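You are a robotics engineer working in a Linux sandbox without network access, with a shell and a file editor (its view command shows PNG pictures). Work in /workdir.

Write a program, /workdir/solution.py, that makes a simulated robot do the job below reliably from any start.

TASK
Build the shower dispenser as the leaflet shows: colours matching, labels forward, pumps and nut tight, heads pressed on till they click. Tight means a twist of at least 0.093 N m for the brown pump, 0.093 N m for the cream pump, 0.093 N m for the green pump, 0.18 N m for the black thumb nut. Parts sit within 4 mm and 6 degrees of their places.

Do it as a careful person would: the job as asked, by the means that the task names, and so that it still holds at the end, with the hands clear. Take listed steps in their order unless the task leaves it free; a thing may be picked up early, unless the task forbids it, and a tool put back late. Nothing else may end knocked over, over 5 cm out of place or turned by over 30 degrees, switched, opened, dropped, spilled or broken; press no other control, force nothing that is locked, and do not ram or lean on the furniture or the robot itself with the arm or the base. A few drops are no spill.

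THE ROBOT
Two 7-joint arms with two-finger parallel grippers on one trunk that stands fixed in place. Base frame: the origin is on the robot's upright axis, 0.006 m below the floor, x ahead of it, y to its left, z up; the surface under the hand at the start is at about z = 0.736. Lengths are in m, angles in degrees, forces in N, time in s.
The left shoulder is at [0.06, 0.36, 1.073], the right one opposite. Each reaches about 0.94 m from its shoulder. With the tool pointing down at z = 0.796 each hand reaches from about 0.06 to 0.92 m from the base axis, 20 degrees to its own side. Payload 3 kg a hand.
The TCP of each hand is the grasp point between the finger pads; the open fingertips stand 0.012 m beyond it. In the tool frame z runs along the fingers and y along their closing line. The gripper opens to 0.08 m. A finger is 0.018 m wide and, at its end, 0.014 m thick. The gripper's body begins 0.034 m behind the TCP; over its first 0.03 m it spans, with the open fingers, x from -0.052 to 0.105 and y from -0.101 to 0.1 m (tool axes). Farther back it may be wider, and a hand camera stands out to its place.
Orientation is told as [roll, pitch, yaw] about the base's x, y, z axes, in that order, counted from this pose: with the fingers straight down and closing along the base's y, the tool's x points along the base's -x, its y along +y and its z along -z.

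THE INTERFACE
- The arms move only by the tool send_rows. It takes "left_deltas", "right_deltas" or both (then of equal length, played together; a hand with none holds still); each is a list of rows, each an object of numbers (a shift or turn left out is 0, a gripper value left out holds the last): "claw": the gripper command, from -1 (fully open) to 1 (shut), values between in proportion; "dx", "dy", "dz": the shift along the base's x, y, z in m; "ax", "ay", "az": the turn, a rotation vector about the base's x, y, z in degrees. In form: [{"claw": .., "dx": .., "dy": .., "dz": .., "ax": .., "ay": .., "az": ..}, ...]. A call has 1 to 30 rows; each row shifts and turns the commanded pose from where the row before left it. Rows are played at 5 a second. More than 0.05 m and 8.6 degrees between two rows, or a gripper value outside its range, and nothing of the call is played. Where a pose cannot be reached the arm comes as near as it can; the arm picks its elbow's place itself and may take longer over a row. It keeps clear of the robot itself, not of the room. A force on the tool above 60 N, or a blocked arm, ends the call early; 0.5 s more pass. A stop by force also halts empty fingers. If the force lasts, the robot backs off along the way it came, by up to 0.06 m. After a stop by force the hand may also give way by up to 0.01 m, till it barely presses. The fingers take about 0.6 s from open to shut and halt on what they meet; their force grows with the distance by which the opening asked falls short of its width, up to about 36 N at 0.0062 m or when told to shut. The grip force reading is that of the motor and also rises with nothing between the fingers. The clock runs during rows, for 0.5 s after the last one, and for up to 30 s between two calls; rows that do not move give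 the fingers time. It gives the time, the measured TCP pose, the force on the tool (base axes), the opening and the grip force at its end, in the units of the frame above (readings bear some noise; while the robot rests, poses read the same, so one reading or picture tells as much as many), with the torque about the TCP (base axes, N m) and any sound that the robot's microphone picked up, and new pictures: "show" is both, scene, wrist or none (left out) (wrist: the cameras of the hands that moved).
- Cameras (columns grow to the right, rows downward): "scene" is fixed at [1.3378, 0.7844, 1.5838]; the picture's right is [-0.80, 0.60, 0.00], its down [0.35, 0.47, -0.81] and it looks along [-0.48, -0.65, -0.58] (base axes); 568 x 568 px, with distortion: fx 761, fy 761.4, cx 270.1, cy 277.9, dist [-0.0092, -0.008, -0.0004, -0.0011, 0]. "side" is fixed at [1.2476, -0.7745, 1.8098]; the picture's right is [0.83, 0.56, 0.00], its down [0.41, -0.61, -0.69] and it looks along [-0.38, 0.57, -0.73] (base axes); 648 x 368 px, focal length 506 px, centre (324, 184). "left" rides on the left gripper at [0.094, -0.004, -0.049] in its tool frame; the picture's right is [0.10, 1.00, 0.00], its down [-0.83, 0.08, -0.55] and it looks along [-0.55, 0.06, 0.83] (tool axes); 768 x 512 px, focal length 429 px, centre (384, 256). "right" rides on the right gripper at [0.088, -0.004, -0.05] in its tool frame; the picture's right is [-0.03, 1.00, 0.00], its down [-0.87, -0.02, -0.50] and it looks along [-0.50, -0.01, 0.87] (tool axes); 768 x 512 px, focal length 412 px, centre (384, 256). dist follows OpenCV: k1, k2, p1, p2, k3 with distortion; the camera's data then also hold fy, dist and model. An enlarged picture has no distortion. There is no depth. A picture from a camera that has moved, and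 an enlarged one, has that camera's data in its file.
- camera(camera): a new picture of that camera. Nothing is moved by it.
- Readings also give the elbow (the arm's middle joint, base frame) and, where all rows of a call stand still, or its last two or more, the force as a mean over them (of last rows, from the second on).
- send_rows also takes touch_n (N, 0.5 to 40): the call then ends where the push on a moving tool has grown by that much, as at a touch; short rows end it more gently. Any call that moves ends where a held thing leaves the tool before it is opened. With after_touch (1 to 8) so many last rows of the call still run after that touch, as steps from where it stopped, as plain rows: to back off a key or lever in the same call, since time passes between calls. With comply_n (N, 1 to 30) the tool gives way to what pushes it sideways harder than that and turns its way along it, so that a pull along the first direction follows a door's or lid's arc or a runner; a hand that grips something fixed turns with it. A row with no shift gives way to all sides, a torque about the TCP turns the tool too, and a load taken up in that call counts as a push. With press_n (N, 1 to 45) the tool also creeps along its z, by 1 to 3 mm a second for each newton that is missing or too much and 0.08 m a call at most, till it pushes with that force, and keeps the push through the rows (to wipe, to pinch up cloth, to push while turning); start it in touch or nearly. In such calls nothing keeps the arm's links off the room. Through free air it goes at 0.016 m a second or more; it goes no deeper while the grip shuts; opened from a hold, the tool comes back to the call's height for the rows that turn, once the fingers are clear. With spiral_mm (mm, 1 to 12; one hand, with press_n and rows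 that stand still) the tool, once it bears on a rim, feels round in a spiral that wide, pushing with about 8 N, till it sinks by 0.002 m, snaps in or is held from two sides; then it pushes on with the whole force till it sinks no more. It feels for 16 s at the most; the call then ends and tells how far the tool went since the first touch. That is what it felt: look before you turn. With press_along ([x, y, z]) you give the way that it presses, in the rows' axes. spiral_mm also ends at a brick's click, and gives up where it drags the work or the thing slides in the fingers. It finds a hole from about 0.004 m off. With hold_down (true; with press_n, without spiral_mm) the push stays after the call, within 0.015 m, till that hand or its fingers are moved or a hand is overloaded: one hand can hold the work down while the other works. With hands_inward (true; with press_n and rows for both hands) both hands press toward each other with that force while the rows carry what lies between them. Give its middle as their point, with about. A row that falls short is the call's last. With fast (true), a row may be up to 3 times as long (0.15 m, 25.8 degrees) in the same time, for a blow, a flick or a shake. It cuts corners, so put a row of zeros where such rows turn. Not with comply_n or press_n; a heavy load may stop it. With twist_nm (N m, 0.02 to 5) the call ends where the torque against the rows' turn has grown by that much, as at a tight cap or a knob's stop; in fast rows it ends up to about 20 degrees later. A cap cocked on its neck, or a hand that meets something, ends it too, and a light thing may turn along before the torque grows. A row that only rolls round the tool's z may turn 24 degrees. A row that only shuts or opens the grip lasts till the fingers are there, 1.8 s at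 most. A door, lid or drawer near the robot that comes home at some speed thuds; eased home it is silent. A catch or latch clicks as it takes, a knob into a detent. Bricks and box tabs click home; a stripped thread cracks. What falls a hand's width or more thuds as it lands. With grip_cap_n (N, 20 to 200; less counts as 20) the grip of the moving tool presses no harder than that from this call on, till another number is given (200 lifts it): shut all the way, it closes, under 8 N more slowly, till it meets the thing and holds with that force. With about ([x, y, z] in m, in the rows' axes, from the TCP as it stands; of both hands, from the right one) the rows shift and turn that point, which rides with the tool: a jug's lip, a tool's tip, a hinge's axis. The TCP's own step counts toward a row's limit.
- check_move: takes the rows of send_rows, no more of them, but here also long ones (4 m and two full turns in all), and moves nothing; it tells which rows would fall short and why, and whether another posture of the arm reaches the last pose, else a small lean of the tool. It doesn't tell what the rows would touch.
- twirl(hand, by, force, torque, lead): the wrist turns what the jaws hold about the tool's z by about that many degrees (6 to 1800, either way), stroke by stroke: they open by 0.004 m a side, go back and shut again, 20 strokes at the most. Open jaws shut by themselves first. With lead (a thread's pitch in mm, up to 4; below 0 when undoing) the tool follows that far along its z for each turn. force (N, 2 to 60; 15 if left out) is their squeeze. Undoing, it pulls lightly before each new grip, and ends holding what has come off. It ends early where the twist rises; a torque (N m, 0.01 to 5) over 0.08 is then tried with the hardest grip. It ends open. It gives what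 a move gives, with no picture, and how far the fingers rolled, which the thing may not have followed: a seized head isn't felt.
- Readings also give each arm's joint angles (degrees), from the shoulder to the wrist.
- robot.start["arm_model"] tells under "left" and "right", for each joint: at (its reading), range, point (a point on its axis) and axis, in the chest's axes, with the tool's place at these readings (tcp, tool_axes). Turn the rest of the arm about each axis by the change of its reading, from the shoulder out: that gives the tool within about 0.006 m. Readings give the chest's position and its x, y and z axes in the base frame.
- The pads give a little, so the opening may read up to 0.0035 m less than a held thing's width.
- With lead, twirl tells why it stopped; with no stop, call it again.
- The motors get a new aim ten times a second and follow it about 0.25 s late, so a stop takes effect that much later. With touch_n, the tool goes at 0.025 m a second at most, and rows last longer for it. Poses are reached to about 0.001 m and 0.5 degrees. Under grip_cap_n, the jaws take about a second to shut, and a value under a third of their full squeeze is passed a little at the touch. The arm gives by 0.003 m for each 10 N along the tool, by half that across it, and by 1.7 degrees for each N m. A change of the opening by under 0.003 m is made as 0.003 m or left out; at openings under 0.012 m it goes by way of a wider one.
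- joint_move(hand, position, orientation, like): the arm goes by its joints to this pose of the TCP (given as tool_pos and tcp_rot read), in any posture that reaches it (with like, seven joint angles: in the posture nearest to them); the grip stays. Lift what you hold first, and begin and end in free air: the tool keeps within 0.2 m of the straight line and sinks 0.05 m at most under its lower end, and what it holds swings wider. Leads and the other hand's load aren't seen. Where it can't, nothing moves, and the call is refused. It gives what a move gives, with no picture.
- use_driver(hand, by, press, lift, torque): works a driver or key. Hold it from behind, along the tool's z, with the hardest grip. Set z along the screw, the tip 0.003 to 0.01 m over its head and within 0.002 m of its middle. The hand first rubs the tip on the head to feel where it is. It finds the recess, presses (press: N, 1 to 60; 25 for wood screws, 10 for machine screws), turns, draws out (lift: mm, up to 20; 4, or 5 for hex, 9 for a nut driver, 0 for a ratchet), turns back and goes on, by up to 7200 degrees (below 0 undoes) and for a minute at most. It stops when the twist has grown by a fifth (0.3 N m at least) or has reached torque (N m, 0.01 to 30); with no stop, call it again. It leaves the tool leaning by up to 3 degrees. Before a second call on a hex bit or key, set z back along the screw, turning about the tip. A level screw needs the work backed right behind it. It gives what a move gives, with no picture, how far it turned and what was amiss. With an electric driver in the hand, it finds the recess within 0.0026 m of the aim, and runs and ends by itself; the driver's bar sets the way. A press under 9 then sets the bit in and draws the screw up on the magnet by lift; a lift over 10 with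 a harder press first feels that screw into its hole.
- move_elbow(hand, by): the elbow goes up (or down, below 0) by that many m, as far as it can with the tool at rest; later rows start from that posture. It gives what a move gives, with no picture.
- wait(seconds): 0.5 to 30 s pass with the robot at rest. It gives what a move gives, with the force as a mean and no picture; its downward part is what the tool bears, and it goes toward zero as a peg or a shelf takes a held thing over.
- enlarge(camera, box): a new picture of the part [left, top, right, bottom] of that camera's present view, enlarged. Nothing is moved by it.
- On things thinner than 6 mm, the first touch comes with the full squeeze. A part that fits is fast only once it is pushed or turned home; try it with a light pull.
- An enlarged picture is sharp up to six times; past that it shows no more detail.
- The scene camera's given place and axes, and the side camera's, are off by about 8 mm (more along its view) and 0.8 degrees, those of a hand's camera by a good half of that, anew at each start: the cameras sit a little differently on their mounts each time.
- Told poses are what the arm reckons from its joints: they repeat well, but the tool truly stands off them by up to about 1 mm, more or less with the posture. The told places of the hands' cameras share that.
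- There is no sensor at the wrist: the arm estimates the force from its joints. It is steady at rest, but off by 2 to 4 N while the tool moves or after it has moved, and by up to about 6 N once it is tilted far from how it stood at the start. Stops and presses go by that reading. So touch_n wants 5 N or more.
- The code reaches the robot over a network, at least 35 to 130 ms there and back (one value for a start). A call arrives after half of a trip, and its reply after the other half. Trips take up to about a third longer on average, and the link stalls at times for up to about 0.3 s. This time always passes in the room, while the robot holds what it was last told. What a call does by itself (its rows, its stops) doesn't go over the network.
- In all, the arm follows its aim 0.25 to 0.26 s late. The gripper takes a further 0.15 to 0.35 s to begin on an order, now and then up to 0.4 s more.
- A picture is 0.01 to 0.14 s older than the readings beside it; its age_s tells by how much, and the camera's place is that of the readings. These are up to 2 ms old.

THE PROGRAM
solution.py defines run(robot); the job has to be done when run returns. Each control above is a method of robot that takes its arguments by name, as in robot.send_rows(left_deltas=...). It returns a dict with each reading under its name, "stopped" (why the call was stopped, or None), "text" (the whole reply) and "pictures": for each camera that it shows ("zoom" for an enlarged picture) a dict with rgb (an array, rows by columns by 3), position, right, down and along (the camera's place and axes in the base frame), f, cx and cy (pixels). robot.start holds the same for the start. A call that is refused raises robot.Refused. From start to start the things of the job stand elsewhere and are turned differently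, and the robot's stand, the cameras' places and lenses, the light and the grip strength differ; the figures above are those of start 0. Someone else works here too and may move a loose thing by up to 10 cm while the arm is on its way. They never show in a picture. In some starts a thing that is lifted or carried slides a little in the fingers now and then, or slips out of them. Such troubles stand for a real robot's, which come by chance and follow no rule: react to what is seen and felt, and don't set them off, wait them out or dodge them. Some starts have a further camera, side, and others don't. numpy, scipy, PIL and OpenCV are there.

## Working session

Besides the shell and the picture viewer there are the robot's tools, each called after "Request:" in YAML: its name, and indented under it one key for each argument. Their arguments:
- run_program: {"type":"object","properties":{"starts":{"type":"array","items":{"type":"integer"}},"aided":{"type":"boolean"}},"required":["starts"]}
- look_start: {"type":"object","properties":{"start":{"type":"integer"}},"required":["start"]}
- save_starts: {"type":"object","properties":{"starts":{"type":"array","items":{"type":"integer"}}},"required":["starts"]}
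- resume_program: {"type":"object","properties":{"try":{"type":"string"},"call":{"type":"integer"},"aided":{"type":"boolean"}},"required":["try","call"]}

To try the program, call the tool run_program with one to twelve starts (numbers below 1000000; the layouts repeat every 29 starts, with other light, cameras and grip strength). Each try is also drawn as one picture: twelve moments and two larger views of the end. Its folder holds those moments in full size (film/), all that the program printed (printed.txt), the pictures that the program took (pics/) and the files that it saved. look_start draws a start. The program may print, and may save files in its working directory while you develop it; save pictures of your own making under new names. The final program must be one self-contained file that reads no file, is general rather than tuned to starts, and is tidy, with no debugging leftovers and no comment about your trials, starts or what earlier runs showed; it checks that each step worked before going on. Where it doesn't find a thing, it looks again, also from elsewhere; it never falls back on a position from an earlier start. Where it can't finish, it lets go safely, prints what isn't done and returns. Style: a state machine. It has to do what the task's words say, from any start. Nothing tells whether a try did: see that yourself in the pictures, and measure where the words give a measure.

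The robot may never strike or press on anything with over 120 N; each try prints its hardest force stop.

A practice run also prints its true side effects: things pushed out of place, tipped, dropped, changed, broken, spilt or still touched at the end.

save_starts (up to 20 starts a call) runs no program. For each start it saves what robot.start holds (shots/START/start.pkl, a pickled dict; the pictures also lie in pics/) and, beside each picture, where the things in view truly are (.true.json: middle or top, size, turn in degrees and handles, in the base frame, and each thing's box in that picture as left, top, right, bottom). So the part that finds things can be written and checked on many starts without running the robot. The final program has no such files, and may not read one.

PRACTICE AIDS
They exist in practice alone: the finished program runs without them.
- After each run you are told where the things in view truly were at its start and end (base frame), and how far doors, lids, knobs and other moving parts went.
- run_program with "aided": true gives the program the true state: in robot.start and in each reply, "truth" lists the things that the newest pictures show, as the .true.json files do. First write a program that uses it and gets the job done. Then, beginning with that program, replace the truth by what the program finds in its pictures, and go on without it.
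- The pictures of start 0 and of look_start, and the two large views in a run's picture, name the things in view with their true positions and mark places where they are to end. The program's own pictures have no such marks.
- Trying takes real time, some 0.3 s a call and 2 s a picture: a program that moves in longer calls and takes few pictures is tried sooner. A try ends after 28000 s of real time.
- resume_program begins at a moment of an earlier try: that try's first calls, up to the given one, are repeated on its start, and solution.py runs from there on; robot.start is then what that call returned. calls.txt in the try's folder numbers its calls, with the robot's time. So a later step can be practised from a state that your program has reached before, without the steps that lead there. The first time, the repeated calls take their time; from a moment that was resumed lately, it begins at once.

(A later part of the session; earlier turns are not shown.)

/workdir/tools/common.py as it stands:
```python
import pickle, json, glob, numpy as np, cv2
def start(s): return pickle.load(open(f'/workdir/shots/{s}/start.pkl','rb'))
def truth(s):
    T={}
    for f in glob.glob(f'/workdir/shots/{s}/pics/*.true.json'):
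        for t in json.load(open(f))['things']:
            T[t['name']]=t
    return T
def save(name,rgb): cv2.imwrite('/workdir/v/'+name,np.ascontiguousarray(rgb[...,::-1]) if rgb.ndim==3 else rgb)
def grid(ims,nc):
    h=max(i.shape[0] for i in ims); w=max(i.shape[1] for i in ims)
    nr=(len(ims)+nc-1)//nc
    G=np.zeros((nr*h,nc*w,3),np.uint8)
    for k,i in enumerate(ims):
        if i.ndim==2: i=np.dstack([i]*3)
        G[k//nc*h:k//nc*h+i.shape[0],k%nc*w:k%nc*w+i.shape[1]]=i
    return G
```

```bash
cd /workdir && cat > solution.py <<'EOF'
import numpy as np, time, os, pickle, sys
from scipy.spatial.transform import Rotation as Rot
R0=np.diag([-1.,1,-1])
def rot_of(rpy): return Rot.from_euler('xyz',rpy,degrees=True).as_matrix()@R0
def rpy_of(R): return Rot.from_matrix(R@R0.T).as_euler('xyz',degrees=True)
def unit(v): v=np.array(v,float); return v/np.linalg.norm(v)
def run(robot):
    print(os.getcwd(), os.cpu_count(), os.listdir('.'), sys.version)
    t=time.time(); a=np.random.rand(1000,1000); a@a; print('matmul',time.time()-t)
    st=robot.start
    T={t['name']:t for t in st['truth']}
    print(T['dispenser holder'])
    mount={}
    for h in ('left','right'):
        p=st['pictures'][h]; R=rot_of(st[h+'_tcp_rot'])
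        mount[h]=(R.T@np.array([p['right'],p['down'],p['along']]).T, R.T@(p['position']-st[h+'_tool_pos']))
    log=[]
    def look(h,target,dist,elev,az,zoom=None):
        along=np.array([np.cos(np.radians(elev))*np.cos(np.radians(az)),np.cos(np.radians(elev))*np.sin(np.radians(az)),-np.sin(np.radians(elev))])
        right=np.array([-np.sin(np.radians(az)),np.cos(np.radians(az)),0])
        Rc=np.array([right,np.cross(along,right),along]).T
        R=Rc@mount[h][0].T; p=np.array(target)-dist*along-R@mount[h][1]
        t=time.time()
        try:
            r=robot.joint_move(hand=h,position=list(p),orientation=list(rpy_of(R)))
        except robot.Refused as e:
            print('refused',e); return
        t1=time.time()
        c=robot.camera(camera=h); t2=time.time()
        print(h,p.round(3),r['clock'],r['stopped'],r[h+'_joint angles'],'move %.1f pic %.1f'%(t1-t,t2-t1))
        log.append((h,r,c))
        if zoom:
            z=robot.enlarge(camera=h,box=zoom); log.append((h,r,z)); print('zoom',time.time()-t2,z['pictures']['zoom']['rgb'].shape)
        return r,c
    t=time.time()
    r=robot.send_rows(left_deltas=[{'dz':0.03}]*4,right_deltas=[{'dz':0.04}]*4); print(time.time()-t,r['text'])
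    r=robot.send_rows(left_deltas=[{'dy':0.04}]*4,right_deltas=[{'dy':-0.04}]*4)
    H=np.array(T['dispenser holder']['centre'])
    r,c=look('left',H+[0,0.2,-0.05],0.40,90,0)
    print(r['text']); print({k:v for k,v in c.items() if k not in('pictures','truth')})
    look('left',H+[0,0.15,-0.05],0.40,70,-90)
    look('left',H+[0,0,-0.03],0.3,60,-90,[192,128,576,384])
    look('left',H+[0,0,-0.03],0.3,60,-170,[192,128,576,384])
    look('left',H+[0,0,-0.03],0.3,90,-170,[192,128,576,384])
    look('left',T['brown pump']['centre'],0.25,90,-90,[256,171,512,341])
    look('left',T['cream pump head']['centre'],0.2,90,-90,[256,171,512,341])
    look('left',T['cream pump head']['centre'],0.2,30,-90,[256,171,512,341])
    look('left',T['black thumb nut']['centre'],0.2,40,-90,[256,171,512,341])
    look('left',H+[0,0.5,-0.05],0.45,70,0)
    look('right',H+[0,-0.2,-0.05],0.40,90,0)
    look('right',H+[0,-0.15,-0.05],0.40,70,90)
    look('right',T['lock plate']['centre'],0.25,90,90,[192,128,576,384])
    look('right',T['green dispenser bottle']['centre'],0.25,45,90,[192,128,576,384])
    look('right',T['green dispenser bottle']['centre'],0.25,60,180,[192,128,576,384])
    pickle.dump(log,open('log.pkl','wb'))
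EOF
```

```text
(no output)
```

Request:
run_program:
  starts: [0]
  aided: true

```text
start 0: the program crashed; ended at 3 s after 3 calls; force stops 0; side effects: none; picture: runs/004_start0/film.png
truly, at the start (base frame, m): brown dispenser bottle middle [0.706, -0.244, 0.791], turned 164.0 degrees; cream dispenser bottle middle [0.661, -0.431, 0.759], turned -171.0 degrees; green dispenser bottle middle [0.763, -0.188, 0.791], turned -144.0 degrees; lock plate middle [0.885, -0.047, 0.753], turned -122.0 degrees; brown pump middle [0.794, 0.072, 0.76], turned -75.0 degrees; cream pump middle [0.581, 0.054, 0.751], turned 37.0 degrees; green pump middle [0.597, 0.198, 0.76], turned -72.0 degrees; black thumb nut middle [0.88, 0.155, 0.744], turned -157.0 degrees; brown pump head middle [0.71, 0.221, 0.754], turned -96.0 degrees; cream pump head middle [0.724, 0.287, 0.754], turned -102.0 degrees; green pump head middle [0.727, 0.145, 0.754], turned 70.0 degrees; shower dispenser leaflet middle [0.452, -0.058, 0.86], turned 96.0 degrees; dispenser holder middle [0.709, -0.029, 0.805], turned 96.0 degrees; dispenser work board middle [0.739, -0.026, 0.775], turned 96.0 degrees
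truly, at the end (base frame, m): brown dispenser bottle middle [0.706, -0.244, 0.791], turned 164.0 degrees; cream dispenser bottle middle [0.661, -0.431, 0.759], turned -171.0 degrees; green dispenser bottle middle [0.763, -0.188, 0.791], turned -144.0 degrees; lock plate middle [0.885, -0.047, 0.753], turned -122.0 degrees; brown pump middle [0.794, 0.072, 0.76], turned -75.0 degrees; cream pump middle [0.581, 0.054, 0.751], turned 37.0 degrees; green pump middle [0.597, 0.198, 0.76], turned -72.0 degrees; black thumb nut middle [0.88, 0.155, 0.744], turned -157.0 degrees; brown pump head middle [0.71, 0.221, 0.754], turned -96.0 degrees; cream pump head middle [0.724, 0.287, 0.754], turned -102.0 degrees; green pump head middle [0.727, 0.145, 0.754], turned 70.0 degrees
/workdir/runs/004_start0 2 ['.link', 'solution.py', 'printed.txt', 'pics'] 3.13.15 (main, Aug  5 2026, 12:25:43) [GCC 15.3.0]
matmul 0.047580718994140625
{'name': 'dispenser holder', 'centre': [0.709, -0.029, 0.805], 'size': [0.206, 0.103, 0.12], 'yaw': 96.0, 'tilt': 0, 'foot_top_z': [0.745, 0.865]}
0.8829004764556885 clock: 1.4
left_tool_pos: [0.5863, 0.239, 1.171]
left_tcp_rot: [0.0, 0.0, 0.1]
left_ft_force: [1.1, 0.3, 1.4]
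left_ft_torque: [-0.08, 0.11, 0.1]
left_gripper_width: 0.08
left_grip_force: 0.0
left_joint angles: [8.3, -4.2, 4.5, 108.7, 0.3, 75.5, 12.8]
left_elbow: [0.1171, 0.3451, 1.3941]
right_tool_pos: [0.5821, -0.2024, 1.1638]
right_tcp_rot: [0.0, 0.0, 0.0]
right_ft_force: [-0.9, -0.1, 0.7]
right_ft_torque: [-0.07, -0.12, -0.08]
right_gripper_width: 0.08
right_grip_force: 0.0
right_joint angles: [11.7, -3.2, 5.0, 108.6, 0.3, 74.6, 16.6]
right_elbow: [0.122, -0.3399, 1.393]
left joints allow a turn about the tool's z of: [220.0, -100.0]
right joints allow a turn about the tool's z of: [100.0, -220.0]
chest position: [0.0002, -0.0001, 1.0731]
chest axes: [[1.0, 0.0, -0.0003], [0.0, 1.0, 0.0], [0.0003, 0.0, 1.0]]
refused it found no way there; nothing moved
Traceback (most recent call last):
  File "solution.py", line 39, in run
    r,c=look('left',H+[0,0.2,-0.05],0.40,90,0)
    ^^^
TypeError: cannot unpack non-iterable NoneType object
```

```bash
mkdir -p /workdir/dev && cd /workdir && cat > dev/kin0.py <<'EOF'
import numpy as np
from scipy.spatial.transform import Rotation as Rot
R0=np.diag([-1.,1,-1])
def rot_of(rpy): return Rot.from_euler('xyz',rpy,degrees=True).as_matrix()@R0
def rpy_of(R): return Rot.from_matrix(R@R0.T).as_euler('xyz',degrees=True)
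def unit(v): v=np.array(v,float); return v/np.linalg.norm(v,axis=-1,keepdims=True)
def pose(R,p):
    T=np.eye(4); T[:3,:3]=R; T[:3,3]=p; return T
def skew(a): return np.array([[0,-a[2],a[1]],[a[2],0,-a[0]],[-a[1],a[0],0]])
class Chain:
    def __init__(s,m,chest):
        s.at=np.radians(m['at']); s.lo,s.hi=np.radians(m['range']).T
        s.point=np.array(m['point'])+chest; s.axis=unit(m['axis'])
        s.home=pose(Rot.from_matrix(np.array(m['tool_axes']).T).as_matrix(),np.array(m['tcp'])+chest)
        s.K=[]
        for a,p in zip(s.axis,s.point):
            K=np.zeros((4,4)); K[:3,:3]=skew(a); K[:3,3]=-np.cross(a,p); s.K.append((K,K@K))
    def links(s,q):
        d=np.atleast_2d(q)-s.at; T=np.eye(4); out=[]
        for j,(K,K2) in enumerate(s.K):
            T=T@(np.eye(4)+np.sin(d[:,j,None,None])*K+(1-np.cos(d[:,j,None,None]))*K2); out.append(T)
        return np.stack(out,1)
    def fk(s,q): return s.links(q)[:,-1]@s.home
    def jac(s,q):
        L=s.links(q); T=L[:,-1]@s.home
        a=np.einsum('njab,jb->nja',L[:,:,:3,:3],s.axis); p=np.einsum('njab,jb->nja',L[:,:,:3,:3],s.point)+L[:,:,:3,3]
        return T,np.concatenate([np.cross(a,T[:,None,:3,3]-p),a],2).transpose(0,2,1)
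    def ik(s,G,q,n=60,rest=None):
        q=np.atleast_2d(q).copy(); G=np.broadcast_to(G,(len(q),4,4))
        for i in range(n):
            T,J=s.jac(q)
            e=np.concatenate([G[:,:3,3]-T[:,:3,3],Rot.from_matrix(G[:,:3,:3]@T[:,:3,:3].transpose(0,2,1)).as_rotvec()],1)
            z=np.zeros_like(q) if rest is None or i>n-10 else 0.1*(rest-q)
            dq=z+(J.transpose(0,2,1)@np.linalg.solve(J@J.transpose(0,2,1)+1e-3*np.eye(6),(e[...,None]-J@z[...,None])))[...,0]
            dq*=np.minimum(1,0.4/np.abs(dq).max(1,keepdims=True).clip(1e-9))
            q=np.clip(q+dq,s.lo+0.1,s.hi-0.1)
        return q,np.linalg.norm(e,axis=1)<1e-3
    def best(s,G,q0):
        rng=np.random.default_rng(0)
        Q=np.vstack([q0,s.at+rng.normal(size=(30,7))*[.5,.3,.5,.3,1,.6,1.5]])
        Q,ok=s.ik(G,Q,rest=s.at)
        if not ok.any(): return None
        Q=Q[ok]; return Q[np.argmin((((Q-s.at)*[1,1,1,1,.7,.5,.3])**2).sum(1))]
EOF
cat > solution.py <<'EOF'
import numpy as np, time, os, pickle, sys
sys.path.insert(0,'/workdir/dev')
from kin0 import *
def run(robot):
    st=robot.start
    T={t['name']:t for t in st['truth']}
    mount={};ch={};S={'r':st}
    for h in ('left','right'):
        p=st['pictures'][h]; R=rot_of(st[h+'_tcp_rot'])
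        mount[h]=(Rot.from_matrix(R.T@np.array([p['right'],p['down'],p['along']]).T).as_matrix(), R.T@(p['position']-st[h+'_tool_pos']))
        ch[h]=Chain(st['arm_model'][h],np.array(st['chest position']))
    log=[]
    def jm(h,G,q):
        t=time.time()
        r=robot.joint_move(hand=h,position=list(G[:3,3]),orientation=list(rpy_of(G[:3,:3])),like=list(np.degrees(q)))
        S['r']=r
        Tm=ch[h].fk(np.radians(r[h+'_joint angles']))[0]
        print(h,G[:3,3].round(3),r['clock'],r['stopped'],r[h+'_joint angles'],(np.degrees(q)-r[h+'_joint angles']).round(1),'fk',((Tm[:3,3]-r[h+'_tool_pos'])*1000).round(1),'err',((G[:3,3]-r[h+'_tool_pos'])*1000).round(1),'move %.1f'%(time.time()-t))
        return r
    def look(h,target,dist,elev,az,zoom=None,rolls=(0,30,-30,60,-60,90,-90,135,-135,180)):
        along=np.array([np.cos(np.radians(elev))*np.cos(np.radians(az)),np.cos(np.radians(elev))*np.sin(np.radians(az)),-np.sin(np.radians(elev))])
        right=np.array([-np.sin(np.radians(az)),np.cos(np.radians(az)),0])*-1
        for roll in rolls:
            Rc=np.array([right,np.cross(along,right),along]).T@Rot.from_euler('z',180+roll,degrees=True).as_matrix()
            R=Rc@mount[h][0].T; G=pose(R,np.array(target)-dist*along-R@mount[h][1])
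            q=ch[h].best(G,np.radians(S['r'][h+'_joint angles']))
            if q is not None and R[2,2]<-0.2: break
        else:
            print('no ik',h,elev,az); return
        try: r=jm(h,G,q)
        except robot.Refused as e:
            print('refused',e); return
        t1=time.time()
        c=robot.camera(camera=h); t2=time.time()
        log.append((h,r,c))
        if zoom:
            z=robot.enlarge(camera=h,box=zoom); log.append((h,r,z)); print('pic %.1f zoom %.1f'%(t2-t1,time.time()-t2),z['pictures']['zoom']['rgb'].shape)
        return r,c
    r=robot.send_rows(left_deltas=[{'dz':0.03}]*4,right_deltas=[{'dz':0.04}]*4)
    S['r']=robot.send_rows(left_deltas=[{'dy':0.04}]*5,right_deltas=[{'dy':-0.045}]*5)
    H=np.array(T['dispenser holder']['centre'])
    Z2=[192,128,576,384]; Z3=[256,171,512,341]
    look('left',H+[0,0.2,-0.05],0.40,80,0)
    look('left',H+[0,0.15,-0.05],0.40,70,-90)
    look('left',H+[0,0,-0.03],0.3,50,-90,Z2)
    look('left',H+[0,0,-0.03],0.3,50,-170,Z2)
    look('left',H+[0,0,-0.03],0.3,90,-170,Z2)
    look('left',[0.65,0.21,0.79],0.28,45,-170,Z2)
    look('left',T['brown pump']['centre'],0.25,90,-120,Z3)
    look('left',T['cream pump head']['centre'],0.2,90,-120,Z3)
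    look('left',T['cream pump head']['centre'],0.25,40,-90,Z3)
    look('left',T['black thumb nut']['centre'],0.22,50,-90,Z3)
    look('left',H+[0.1,0.5,-0.05],0.45,65,0)
    look('right',H+[0,-0.2,-0.05],0.40,80,0)
    look('right',H+[0,-0.15,-0.05],0.40,70,90)
    look('right',T['lock plate']['centre'],0.25,90,150,Z2)
    look('right',T['lock plate']['centre'],0.3,50,60,Z2)
    look('right',T['green dispenser bottle']['centre'],0.28,45,90,Z2)
    look('right',T['green dispenser bottle']['centre'],0.28,50,200,Z2)
    # pictures of the left hand
    look('right',[0.7,0.05,1.2],0.33,15,90,rolls=(180,150,210))
    for yaw in (0,-90,-180):
        G=pose(rot_of([0,0,yaw]),[0.7,0.05,1.13]); r=jm('left',G,ch['left'].best(G,ch['left'].at))
        log.append(('right',r,robot.camera(camera='right')))
        log.append(('scene',r,robot.camera(camera='scene')))
    pickle.dump(log,open('log.pkl','wb'))
EOF
```

```text
(no output)
```

Request:
run_program:
  starts: [0]
  aided: true

```text
start 0: the program ran to its end; ended at 48 s after 51 calls; force stops 0; side effects: none; picture: runs/005_start0/film.png
truly, at the start (base frame, m): brown dispenser bottle middle [0.706, -0.244, 0.791], turned 164.0 degrees; cream dispenser bottle middle [0.661, -0.431, 0.759], turned -171.0 degrees; green dispenser bottle middle [0.763, -0.188, 0.791], turned -144.0 degrees; lock plate middle [0.885, -0.047, 0.753], turned -122.0 degrees; brown pump middle [0.794, 0.072, 0.76], turned -75.0 degrees; cream pump middle [0.581, 0.054, 0.751], turned 37.0 degrees; green pump middle [0.597, 0.198, 0.76], turned -72.0 degrees; black thumb nut middle [0.88, 0.155, 0.744], turned -157.0 degrees; brown pump head middle [0.71, 0.221, 0.754], turned -96.0 degrees; cream pump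 head middle [0.724, 0.287, 0.754], turned -102.0 degrees; green pump head middle [0.727, 0.145, 0.754], turned 70.0 degrees; shower dispenser leaflet middle [0.452, -0.058, 0.86], turned 96.0 degrees; dispenser holder middle [0.709, -0.029, 0.805], turned 96.0 degrees; dispenser work board middle [0.739, -0.026, 0.775], turned 96.0 degrees
truly, at the end (base frame, m): brown dispenser bottle middle [0.706, -0.244, 0.791], turned 164.0 degrees; cream dispenser bottle middle [0.661, -0.431, 0.759], turned -171.0 degrees; green dispenser bottle middle [0.763, -0.188, 0.791], turned -144.0 degrees; lock plate middle [0.885, -0.047, 0.753], turned -122.0 degrees; brown pump middle [0.794, 0.072, 0.76], turned -75.0 degrees; cream pump middle [0.581, 0.054, 0.751], turned 37.0 degrees; green pump middle [0.597, 0.198, 0.76], turned -72.0 degrees; black thumb nut middle [0.88, 0.155, 0.744], turned -157.0 degrees; brown pump head middle [0.71, 0.221, 0.754], turned -96.0 degrees; cream pump head middle [0.724, 0.287, 0.754], turned -102.0 degrees; green pump head middle [0.727, 0.145, 0.754], turned 70.0 degrees; dispenser holder middle [0.709, -0.029, 0.805], turned 96.0 degrees; dispenser work board middle [0.739, -0.026, 0.775], turned 96.0 degrees; blue pyjama top middle [0.732, -0.589, 0.772], its own corners (two of the hem, then the upper outer ends) [[0.718, -0.511, 0.742], [0.734, -0.582, 0.742], [0.64, -0.649, 0.742], [0.802, -0.526, 0.742]], the middle of its top edge [0.718, -0.676, 0.746], 21% lying open; pyjama basket middle [0.722, -0.587, 0.78], turned -173.0 degrees; shower dispenser leaflet middle [0.452, -0.058, 0.86], turned 96.0 degrees
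.3] fk [-0.2 -0.7  0.1] err [ 0.3 -0.9  0.1] move 1.2
pic 0.5 zoom 0.4 (512, 768, 3)
left [0.764 0.031 0.917] 16.5 None [30.8, 55.2, 2.7, 58.9, -38.0, 72.1, -79.0] [ 0.4  0.1 -0.8 -0.   0.8 -0.2 -0.3] fk [-0.4 -0.2  0.4] err [-0.5 -0.1 -0.4] move 1.5
pic 0.5 zoom 0.5 (512, 768, 3)
left [0.694 0.246 0.861] 18.8 None [14.3, 31.5, 1.5, 108.9, -52.5, 43.6, -69.7] [-1.4  0.2  1.5 -0.3 -0.7  0.7  0.5] fk [-0.  -0.9  0.5] err [ 0.3 -0.1 -0.5] move 1.4
pic 0.5 zoom 0.4 (512, 768, 3)
left [0.718 0.375 0.894] 21.0 None [-25.7, 34.4, 23.9, 100.8, 4.1, 49.0, -103.8] [-0.6  0.1  0.7 -0.  -0.6  0.1  0.4] fk [-0.1 -0.9  0.2] err [-0.1 -0.7  0.6] move 1.2
pic 0.5 zoom 0.5 (512, 768, 3)
left [0.85  0.206 0.868] 23.4 None [-7.2, 55.6, 24.3, 73.4, -18.8, 37.7, -102.0] [-0.1  0.2  0.3 -0.1 -0.6  0.   0. ] fk [-0.1 -0.3  0.7] err [-0.2 -1.3  0.1] move 1.3
pic 0.7 zoom 0.4 (512, 768, 3)
left [0.704 0.465 1.1  ] 27.1 None [-7.5, 23.8, -1.9, 79.8, -0.2, 84.8, -15.0] [ 0.2  0.1 -0.2 -0.  -0.1  0.1  0.2] fk [0.2 0.2 0.6] err [ 0.1  0.5 -0.3] move 1.9
right [ 0.706 -0.224  1.072] 29.5 None [8.0, 36.2, 4.4, 63.5, 1.3, 99.7, 10.5] [-0.   0.1 -0.2 -0.1  0.2  0.1 -0.2] fk [-0.2  0.8  0.4] err [-0.1 -0.2  0.1] move 1.4
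right [ 0.704 -0.238  1.067] 32.2 None [3.6, 20.8, 11.6, 91.1, -14.4, 71.4, -72.3] [ 1.  -0.  -1.3 -0.1  0.5  0.  -0.1] fk [-0.2  0.7  0.3] err [-0.1 -0.1  0.1] move 1.5
right [ 0.838 -0.026  0.916] 35.0 None [25.2, 62.8, 4.8, 48.3, -35.3, 56.8, -108.1] [ 0.3 -0.2 -0.8  0.5  0.8 -0.6 -0.2] fk [-0.4  0.5  0.5] err [-0.4  0.3  0.1] move 1.4
pic 0.7 zoom 0.4 (512, 768, 3)
right [ 0.832 -0.129  0.95 ] 38.1 None [8.0, 53.9, 13.0, 56.7, -3.8, 62.6, -45.1] [-0.4  0.3  0.7 -0.3 -0.6  0.4  0.4] fk [ 0.2 -0.1  0.3] err [ 0.  -0.3 -0.3] move 1.5
pic 0.6 zoom 0.5 (512, 768, 3)
right [ 0.758 -0.288  0.964] 40.1 None [-16.0, 34.4, 23.0, 89.4, 3.0, 57.3, -89.8] [ 0.6  0.1 -0.7 -0.4  0.3  0.4 -0.2] fk [-0.1 -0.1  0.3] err [0.4 0.1 0.1] move 1.0
pic 0.8 zoom 0.5 (512, 768, 3)
no ik right 50 200
no ik right 15 90
left [0.7  0.05 1.13] 42.3 None [21.1, 31.1, 7.2, 66.1, -3.7, 83.2, 27.6] [ 0.3 -0.4 -0.7  0.4  0.4 -0.3 -0.2] fk [-0.6 -0.6 -0.5] err [-0.4  1.1  0.5] move 1.1
left [0.7  0.05 1.13] 45.3 None [12.9, 31.9, 19.5, 66.3, -10.5, 83.5, -59.4] [ 1.7 -0.4 -2.8  0.1  1.8 -0.2 -0.6] fk [-0.2 -0.2  0.1] err [0.1 0.5 0.5] move 1.5
left [0.7  0.05 1.13] 48.2 None [6.5, 33.5, 29.3, 66.0, -15.7, 84.3, -146.9] [ 1.  -0.4 -1.6  0.2  0.9 -0.3 -0.3] fk [-0.2  0.5 -0.3] err [-0.3  0.2 -0.4] move 1.5
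```

```bash
cd /workdir; python3 -c "
import sys; sys.path.insert(0,'tools')
from common import *
L=pickle.load(open('runs/005_start0/log.pkl','rb'))
ims=[]
for i,(h,r,c) in enumerate(L):
    k=list(c['pictures'])[0]; im=c['pictures'][k]['rgb'].copy(); cv2.putText(im,f'{i} {k}',(5,20),0,0.7,(255,0,255),2); ims.append(im)
print(len(ims))
save('a.png',grid([ims[i] for i in (0,1,18,19)],2))
save('b.png',grid([ims[i] for i in (3,5,7,9,11,13)],2))
"; head -c 1500 runs/005_start0/printed.txt
```

```text
31
left [0.705 0.165 1.067] 5.4 None [12.7, 45.6, 3.8, 48.5, 4.2, 108.6, 11.2] [-1.3  0.2  2.8 -0.1 -1.9 -0.   0.5] fk [-0.4  0.8 -0. ] err [-0.2  0.7 -0.7] move 1.4
left [0.703 0.179 1.061] 8.2 None [8.9, 25.3, 13.0, 85.1, -18.8, 76.1, -69.1] [ 0.5  0.  -0.8 -0.1  0.4 -0.  -0.3] fk [-0.3 -0.7  0.6] err [ 0.1 -0.1  0.3] move 1.4
left [0.703 0.066 0.966] 9.4 None [5.9, 34.4, 21.8, 88.2, -7.5, 57.3, -67.7] [-0.2 -0.1  0.1  0.2  0.1 -0.3 -0.1] fk [ 0.1 -0.6  0.2] err [ 0.4  0.1 -0.2] move 0.7
pic 0.5 zoom 0.5 (512, 768, 3)
no ik left 50 -170
left [ 0.658 -0.032  0.982] 11.6 None [22.0, 27.0, 16.2, 101.7, -53.3, 39.6, -101.8] [-0.2 -0.   0.1  0.1  0.2 -0.4 -0.1] fk [-0.5  0.  -0.6] err [ 0.1  0.4 -0.6] move 1.1
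pic 0.7 zoom 0.4 (512, 768, 3)
left [0.744 0.233 0.958] 13.8 None [-9.6, 42.8, 27.6, 74.9, -14.6, 77.2, -157.9] [-0.3  0.2  0.5 -0.2 -0.2  0.1  0.3] fk [-0.2 -0.7  0.1] err [ 0.3 -0.9  0.1] move 1.2
pic 0.5 zoom 0.4 (512, 768, 3)
left [0.764 0.031 0.917] 16.5 None [30.8, 55.2, 2.7, 58.9, -38.0, 72.1, -79.0] [ 0.4  0.1 -0.8 -0.   0.8 -0.2 -0.3] fk [-0.4 -0.2  0.4] err [-0.5 -0.1 -0.4] move 1.5
pic 0.5 zoom 0.5 (512, 768, 3)
left [0.694 0.246 0.861] 18.8 None [14.3, 31.5, 1.5, 108.9, -52.5, 43.6, -69.7] [-1.4  0.2  1.5 -0.3 -0.7  0.7  0.5] fk [-0.  -0.9  0.5] err [ 0.3 -0.1 -0.5] move 1.4
pic 0.5 zoom 0.4 (512, 768, 3)
left [0.718 0.375 0.894] 21.0 None [-25.7, 34.4, 23.9, 100.8, 4.1, 49.0, -103.8] [-0.6  0.1  0.7 -0.  -0.6  0.1  0.4] fk [-0.1 -0.9  0.2] err [-0.1 -0.7  0.6] mo
```

View /workdir/v/a.png

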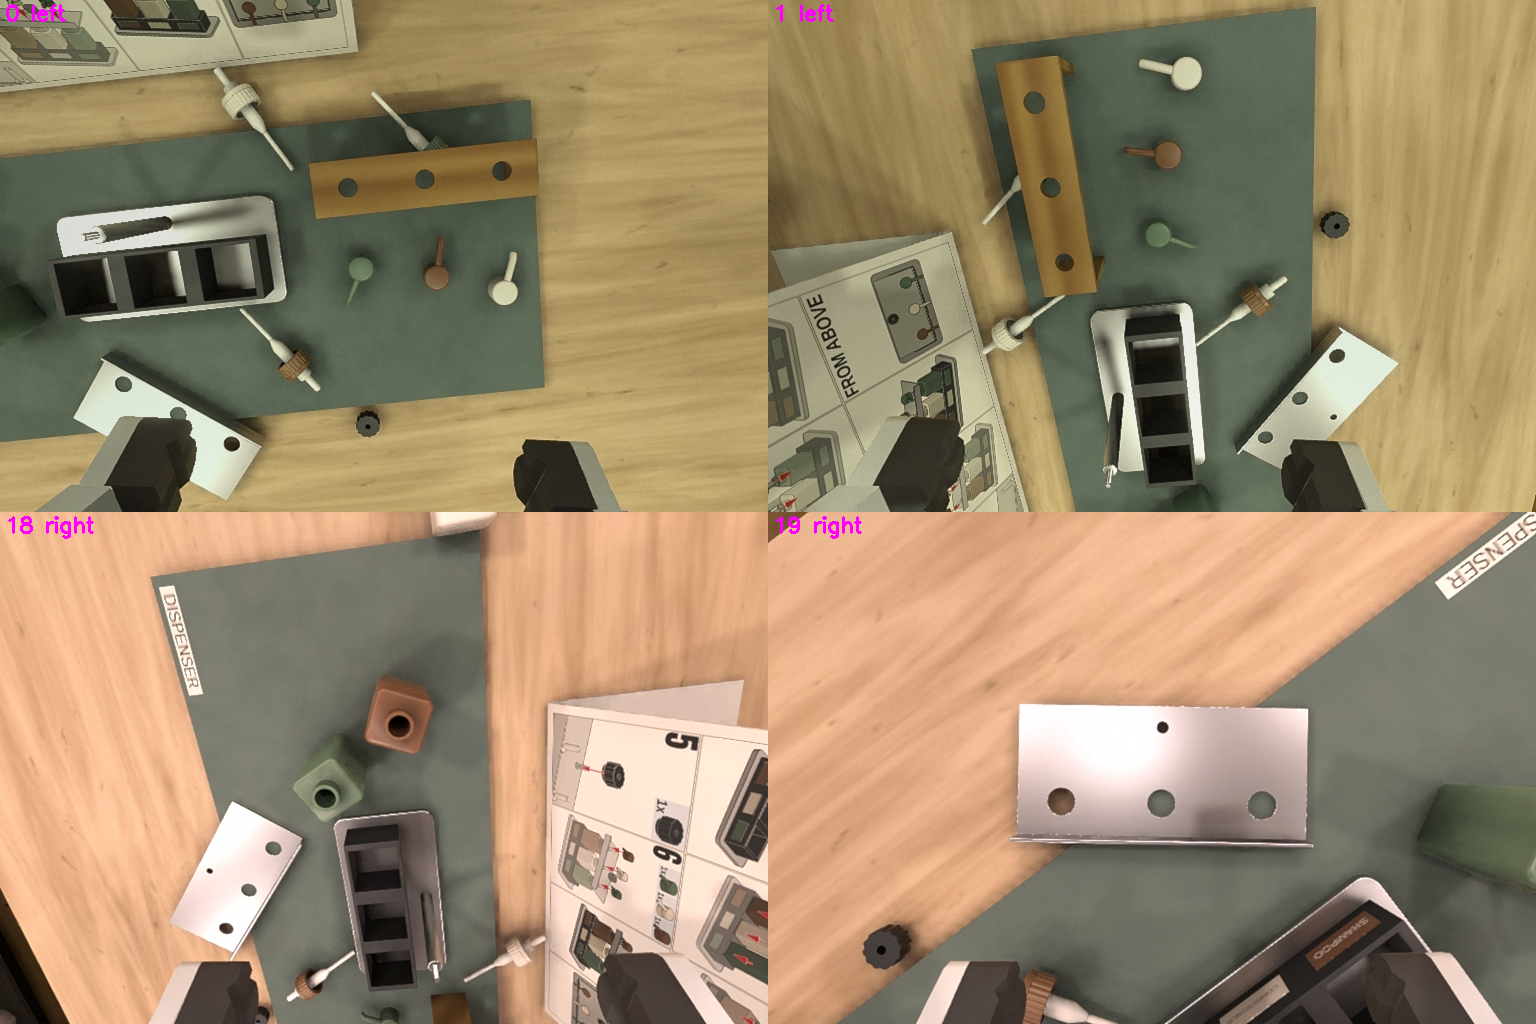

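View /workdir/v/b.png

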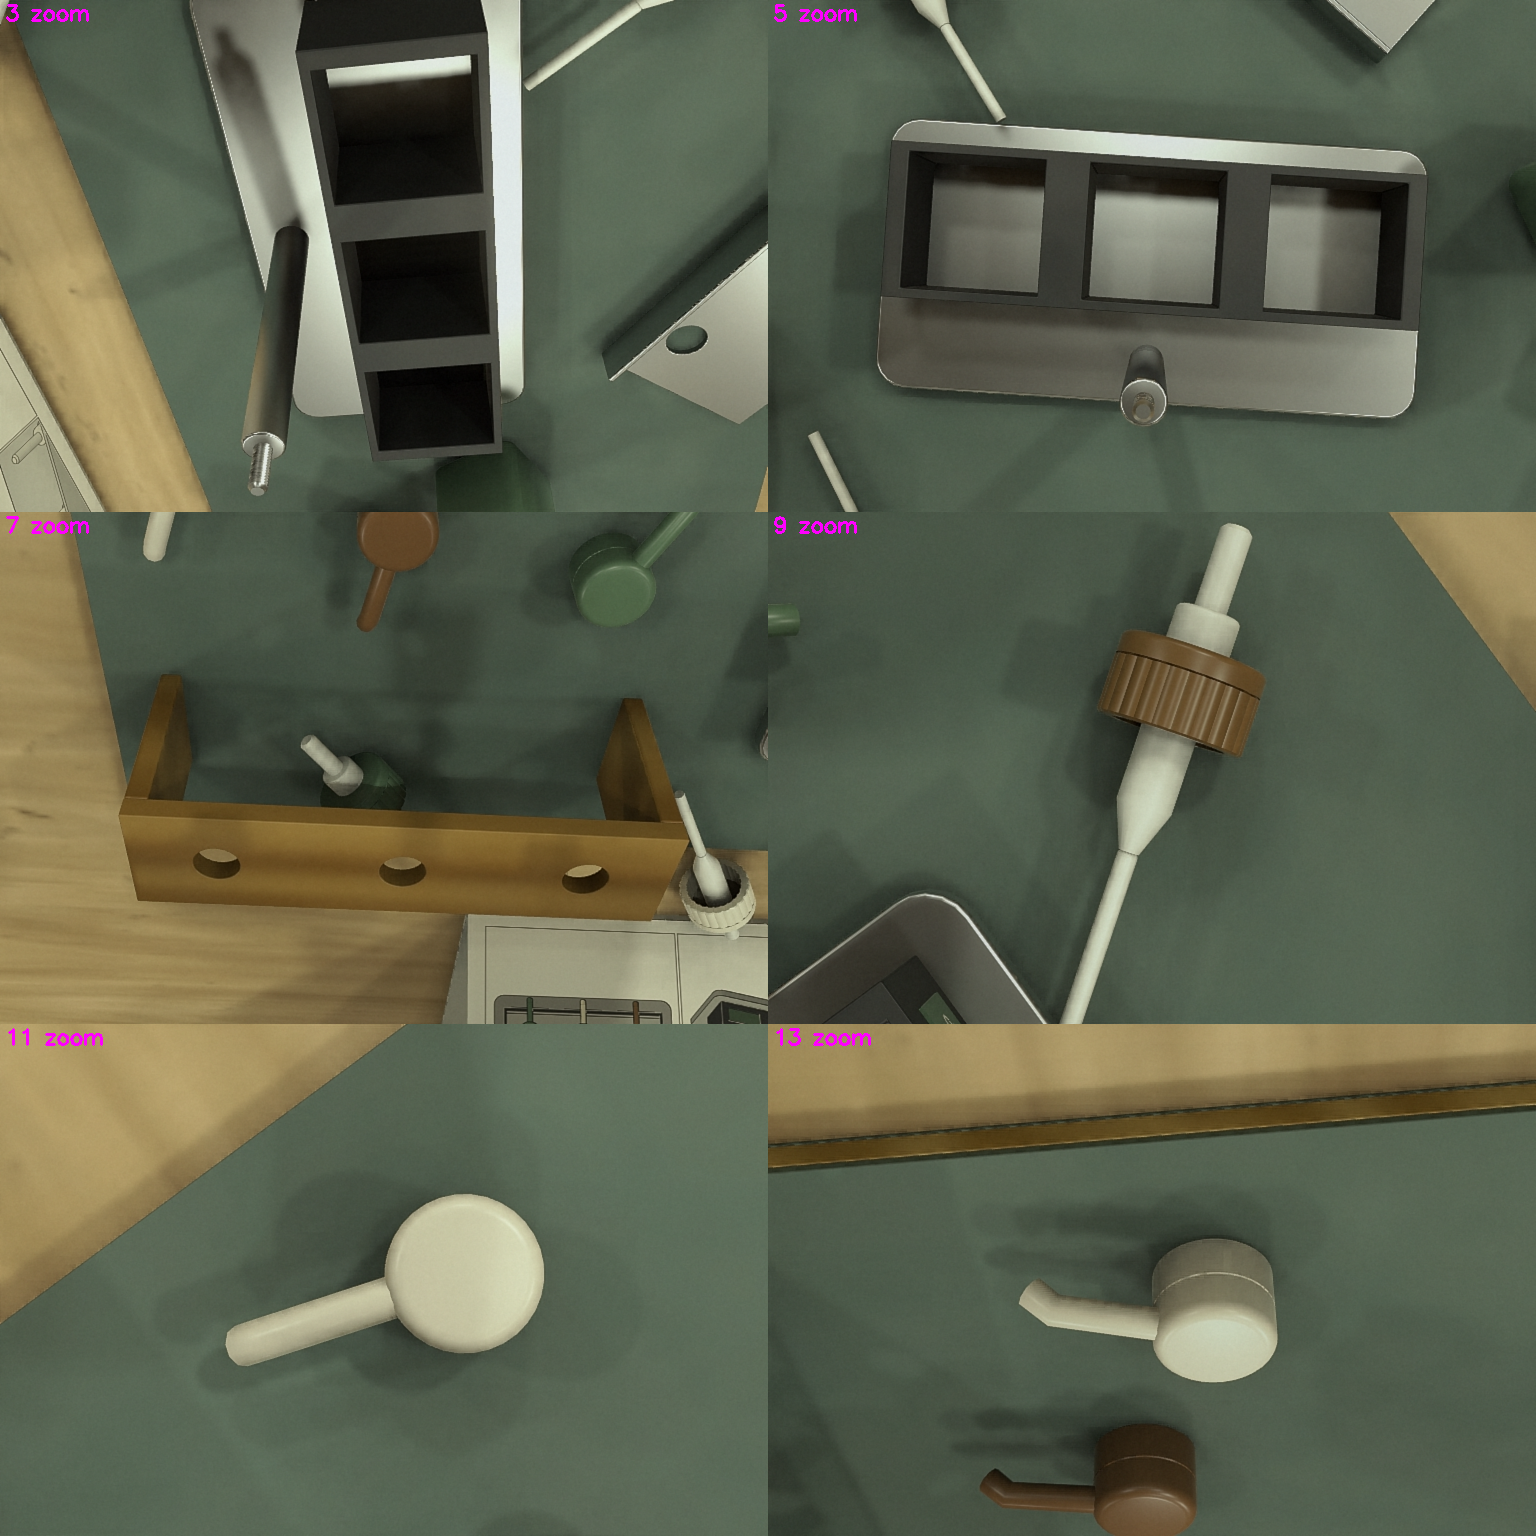

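```bash
cd /workdir && python3 -c "
import sys; sys.path.insert(0,'tools')
from common import *
L=pickle.load(open('runs/005_start0/log.pkl','rb'))
ims=[]
for i,(h,r,c) in enumerate(L):
    k=list(c['pictures'])[0]; im=c['pictures'][k]['rgb'].copy(); cv2.putText(im,f'{i} {k}',(5,20),0,0.7,(255,0,255),2); ims.append(im)
save('a.png',grid([ims[i] for i in (15,20,22,24)],2))
save('b.png',grid([cv2.resize(ims[i][:200,200:500],None,fx=1.7,fy=1.7) for i in (26,28,30)],3))
"
```

```text
(no output)
```

View /workdir/v/a.png

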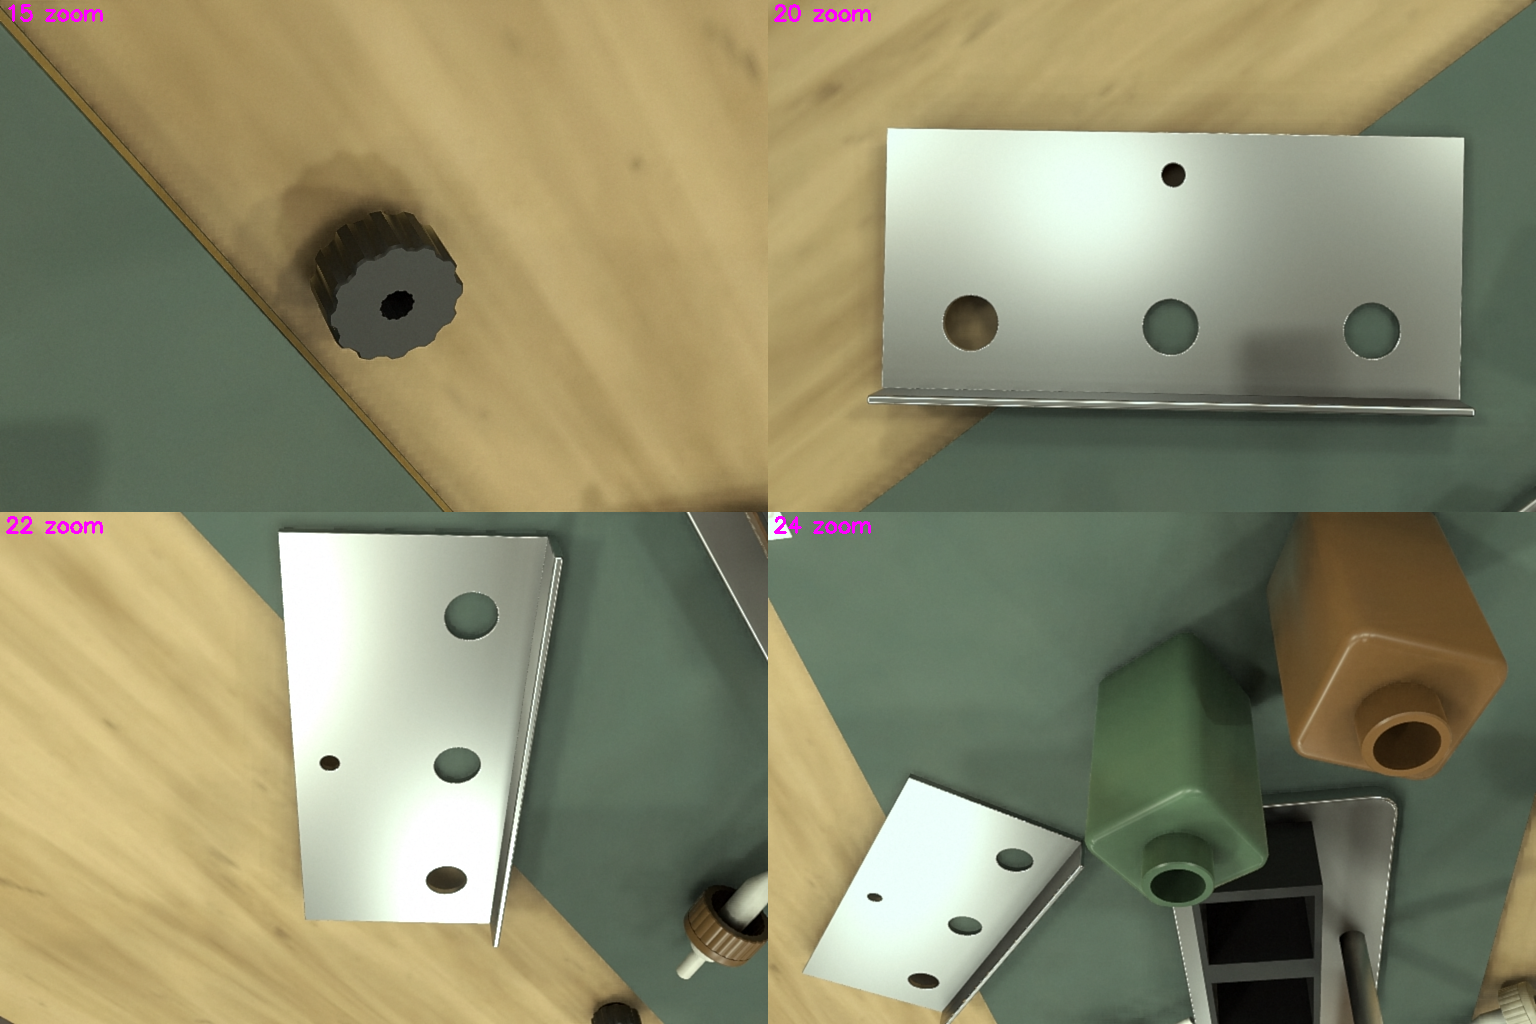

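View /workdir/v/b.png

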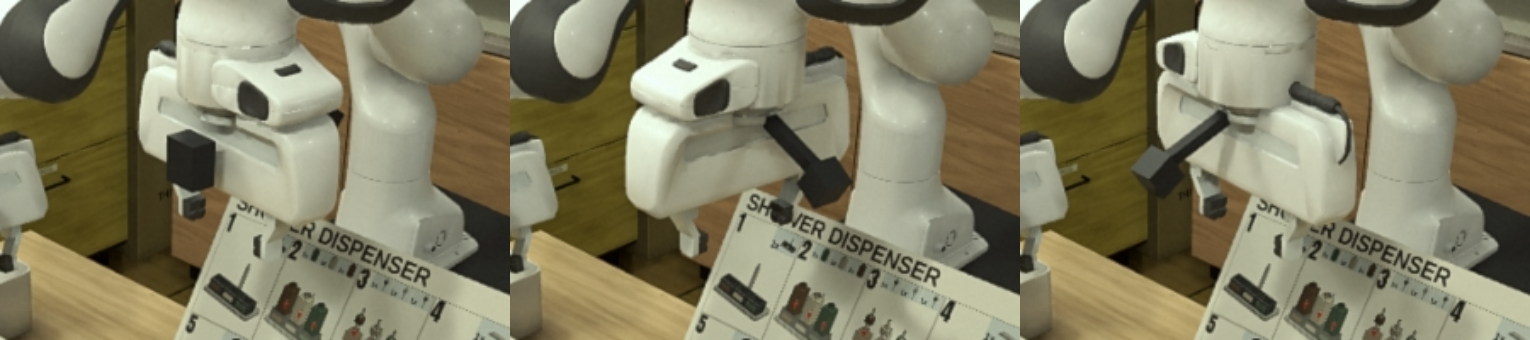

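```bash
cd /workdir && python3 - <<'EOF'
s=open('solution.py').read()
a=s.index("    look('left',H+[0,0.2,-0.05],0.40,80,0)")
s=s[:a]+'''
    sc=st['pictures']['scene']
    def zoom(p,half):
        d=np.array(p)-sc['position']; z=d@sc['along']; u=sc['cx']+sc['f']*(d@sc['right'])/z; v=sc['cy']+sc['f']*(d@sc['down'])/z
        w=half*sc['f']/z
        log.append(('scene',S['r'],robot.enlarge(camera='scene',box=[int(u-w),int(v-w),int(u+w),int(v+w)])))
    P=np.array([0.78,0.2,0.95]); v=unit(sc['position']-P)
    z=unit(np.array([0,0,-1.])+v*v[2])
    for nm,R in (('y',np.array([np.cross(v,z),v,z]).T),('x',np.array([-v,np.cross(z,-v),z]).T)):
        G=pose(R,P); q=ch['left'].best(G,ch['left'].at)
        jm('left',G,q)
        zoom(P-0.07*z,0.13); zoom(P-0.02*z,0.06)
    S['r']=robot.send_rows(left_deltas=[{'claw':0.4}]); zoom(P-0.02*z,0.06); log.append(('left',S['r'],robot.camera(camera='left')))
    print(S['r']['text'])
    S['r']=robot.send_rows(left_deltas=[{'claw':-1}])
    look('left',[0.45,0.1,0.8],0.35,40,-90)
    look('left',[0.47,0.05,0.85],0.4,50,-150)
    look('left',[0.65,0.24,0.78],0.3,40,-100,Z2)
    look('left',H+[0.1,0.5,-0.05],0.45,65,0)
    look('right',[0.48,-0.2,0.8],0.35,40,100)
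    look('right',[0.72,-0.55,0.78],0.35,70,0)
    look('right',[0.72,-0.55,0.78],0.35,60,-90)
    look('right',T['cream dispenser bottle']['centre'],0.28,70,0,Z3)
    look('right',T['green dispenser bottle']['centre'],0.25,45,-70,Z3)
    look('right',T['brown dispenser bottle']['centre'],0.25,45,-100,Z3)
    look('right',H+[0,0,-0.03],0.3,55,140,Z2)
    pickle.dump(log,open('log.pkl','wb'))
'''
open('solution.py','w').write(s)
EOF
```

```text
(no output)
```

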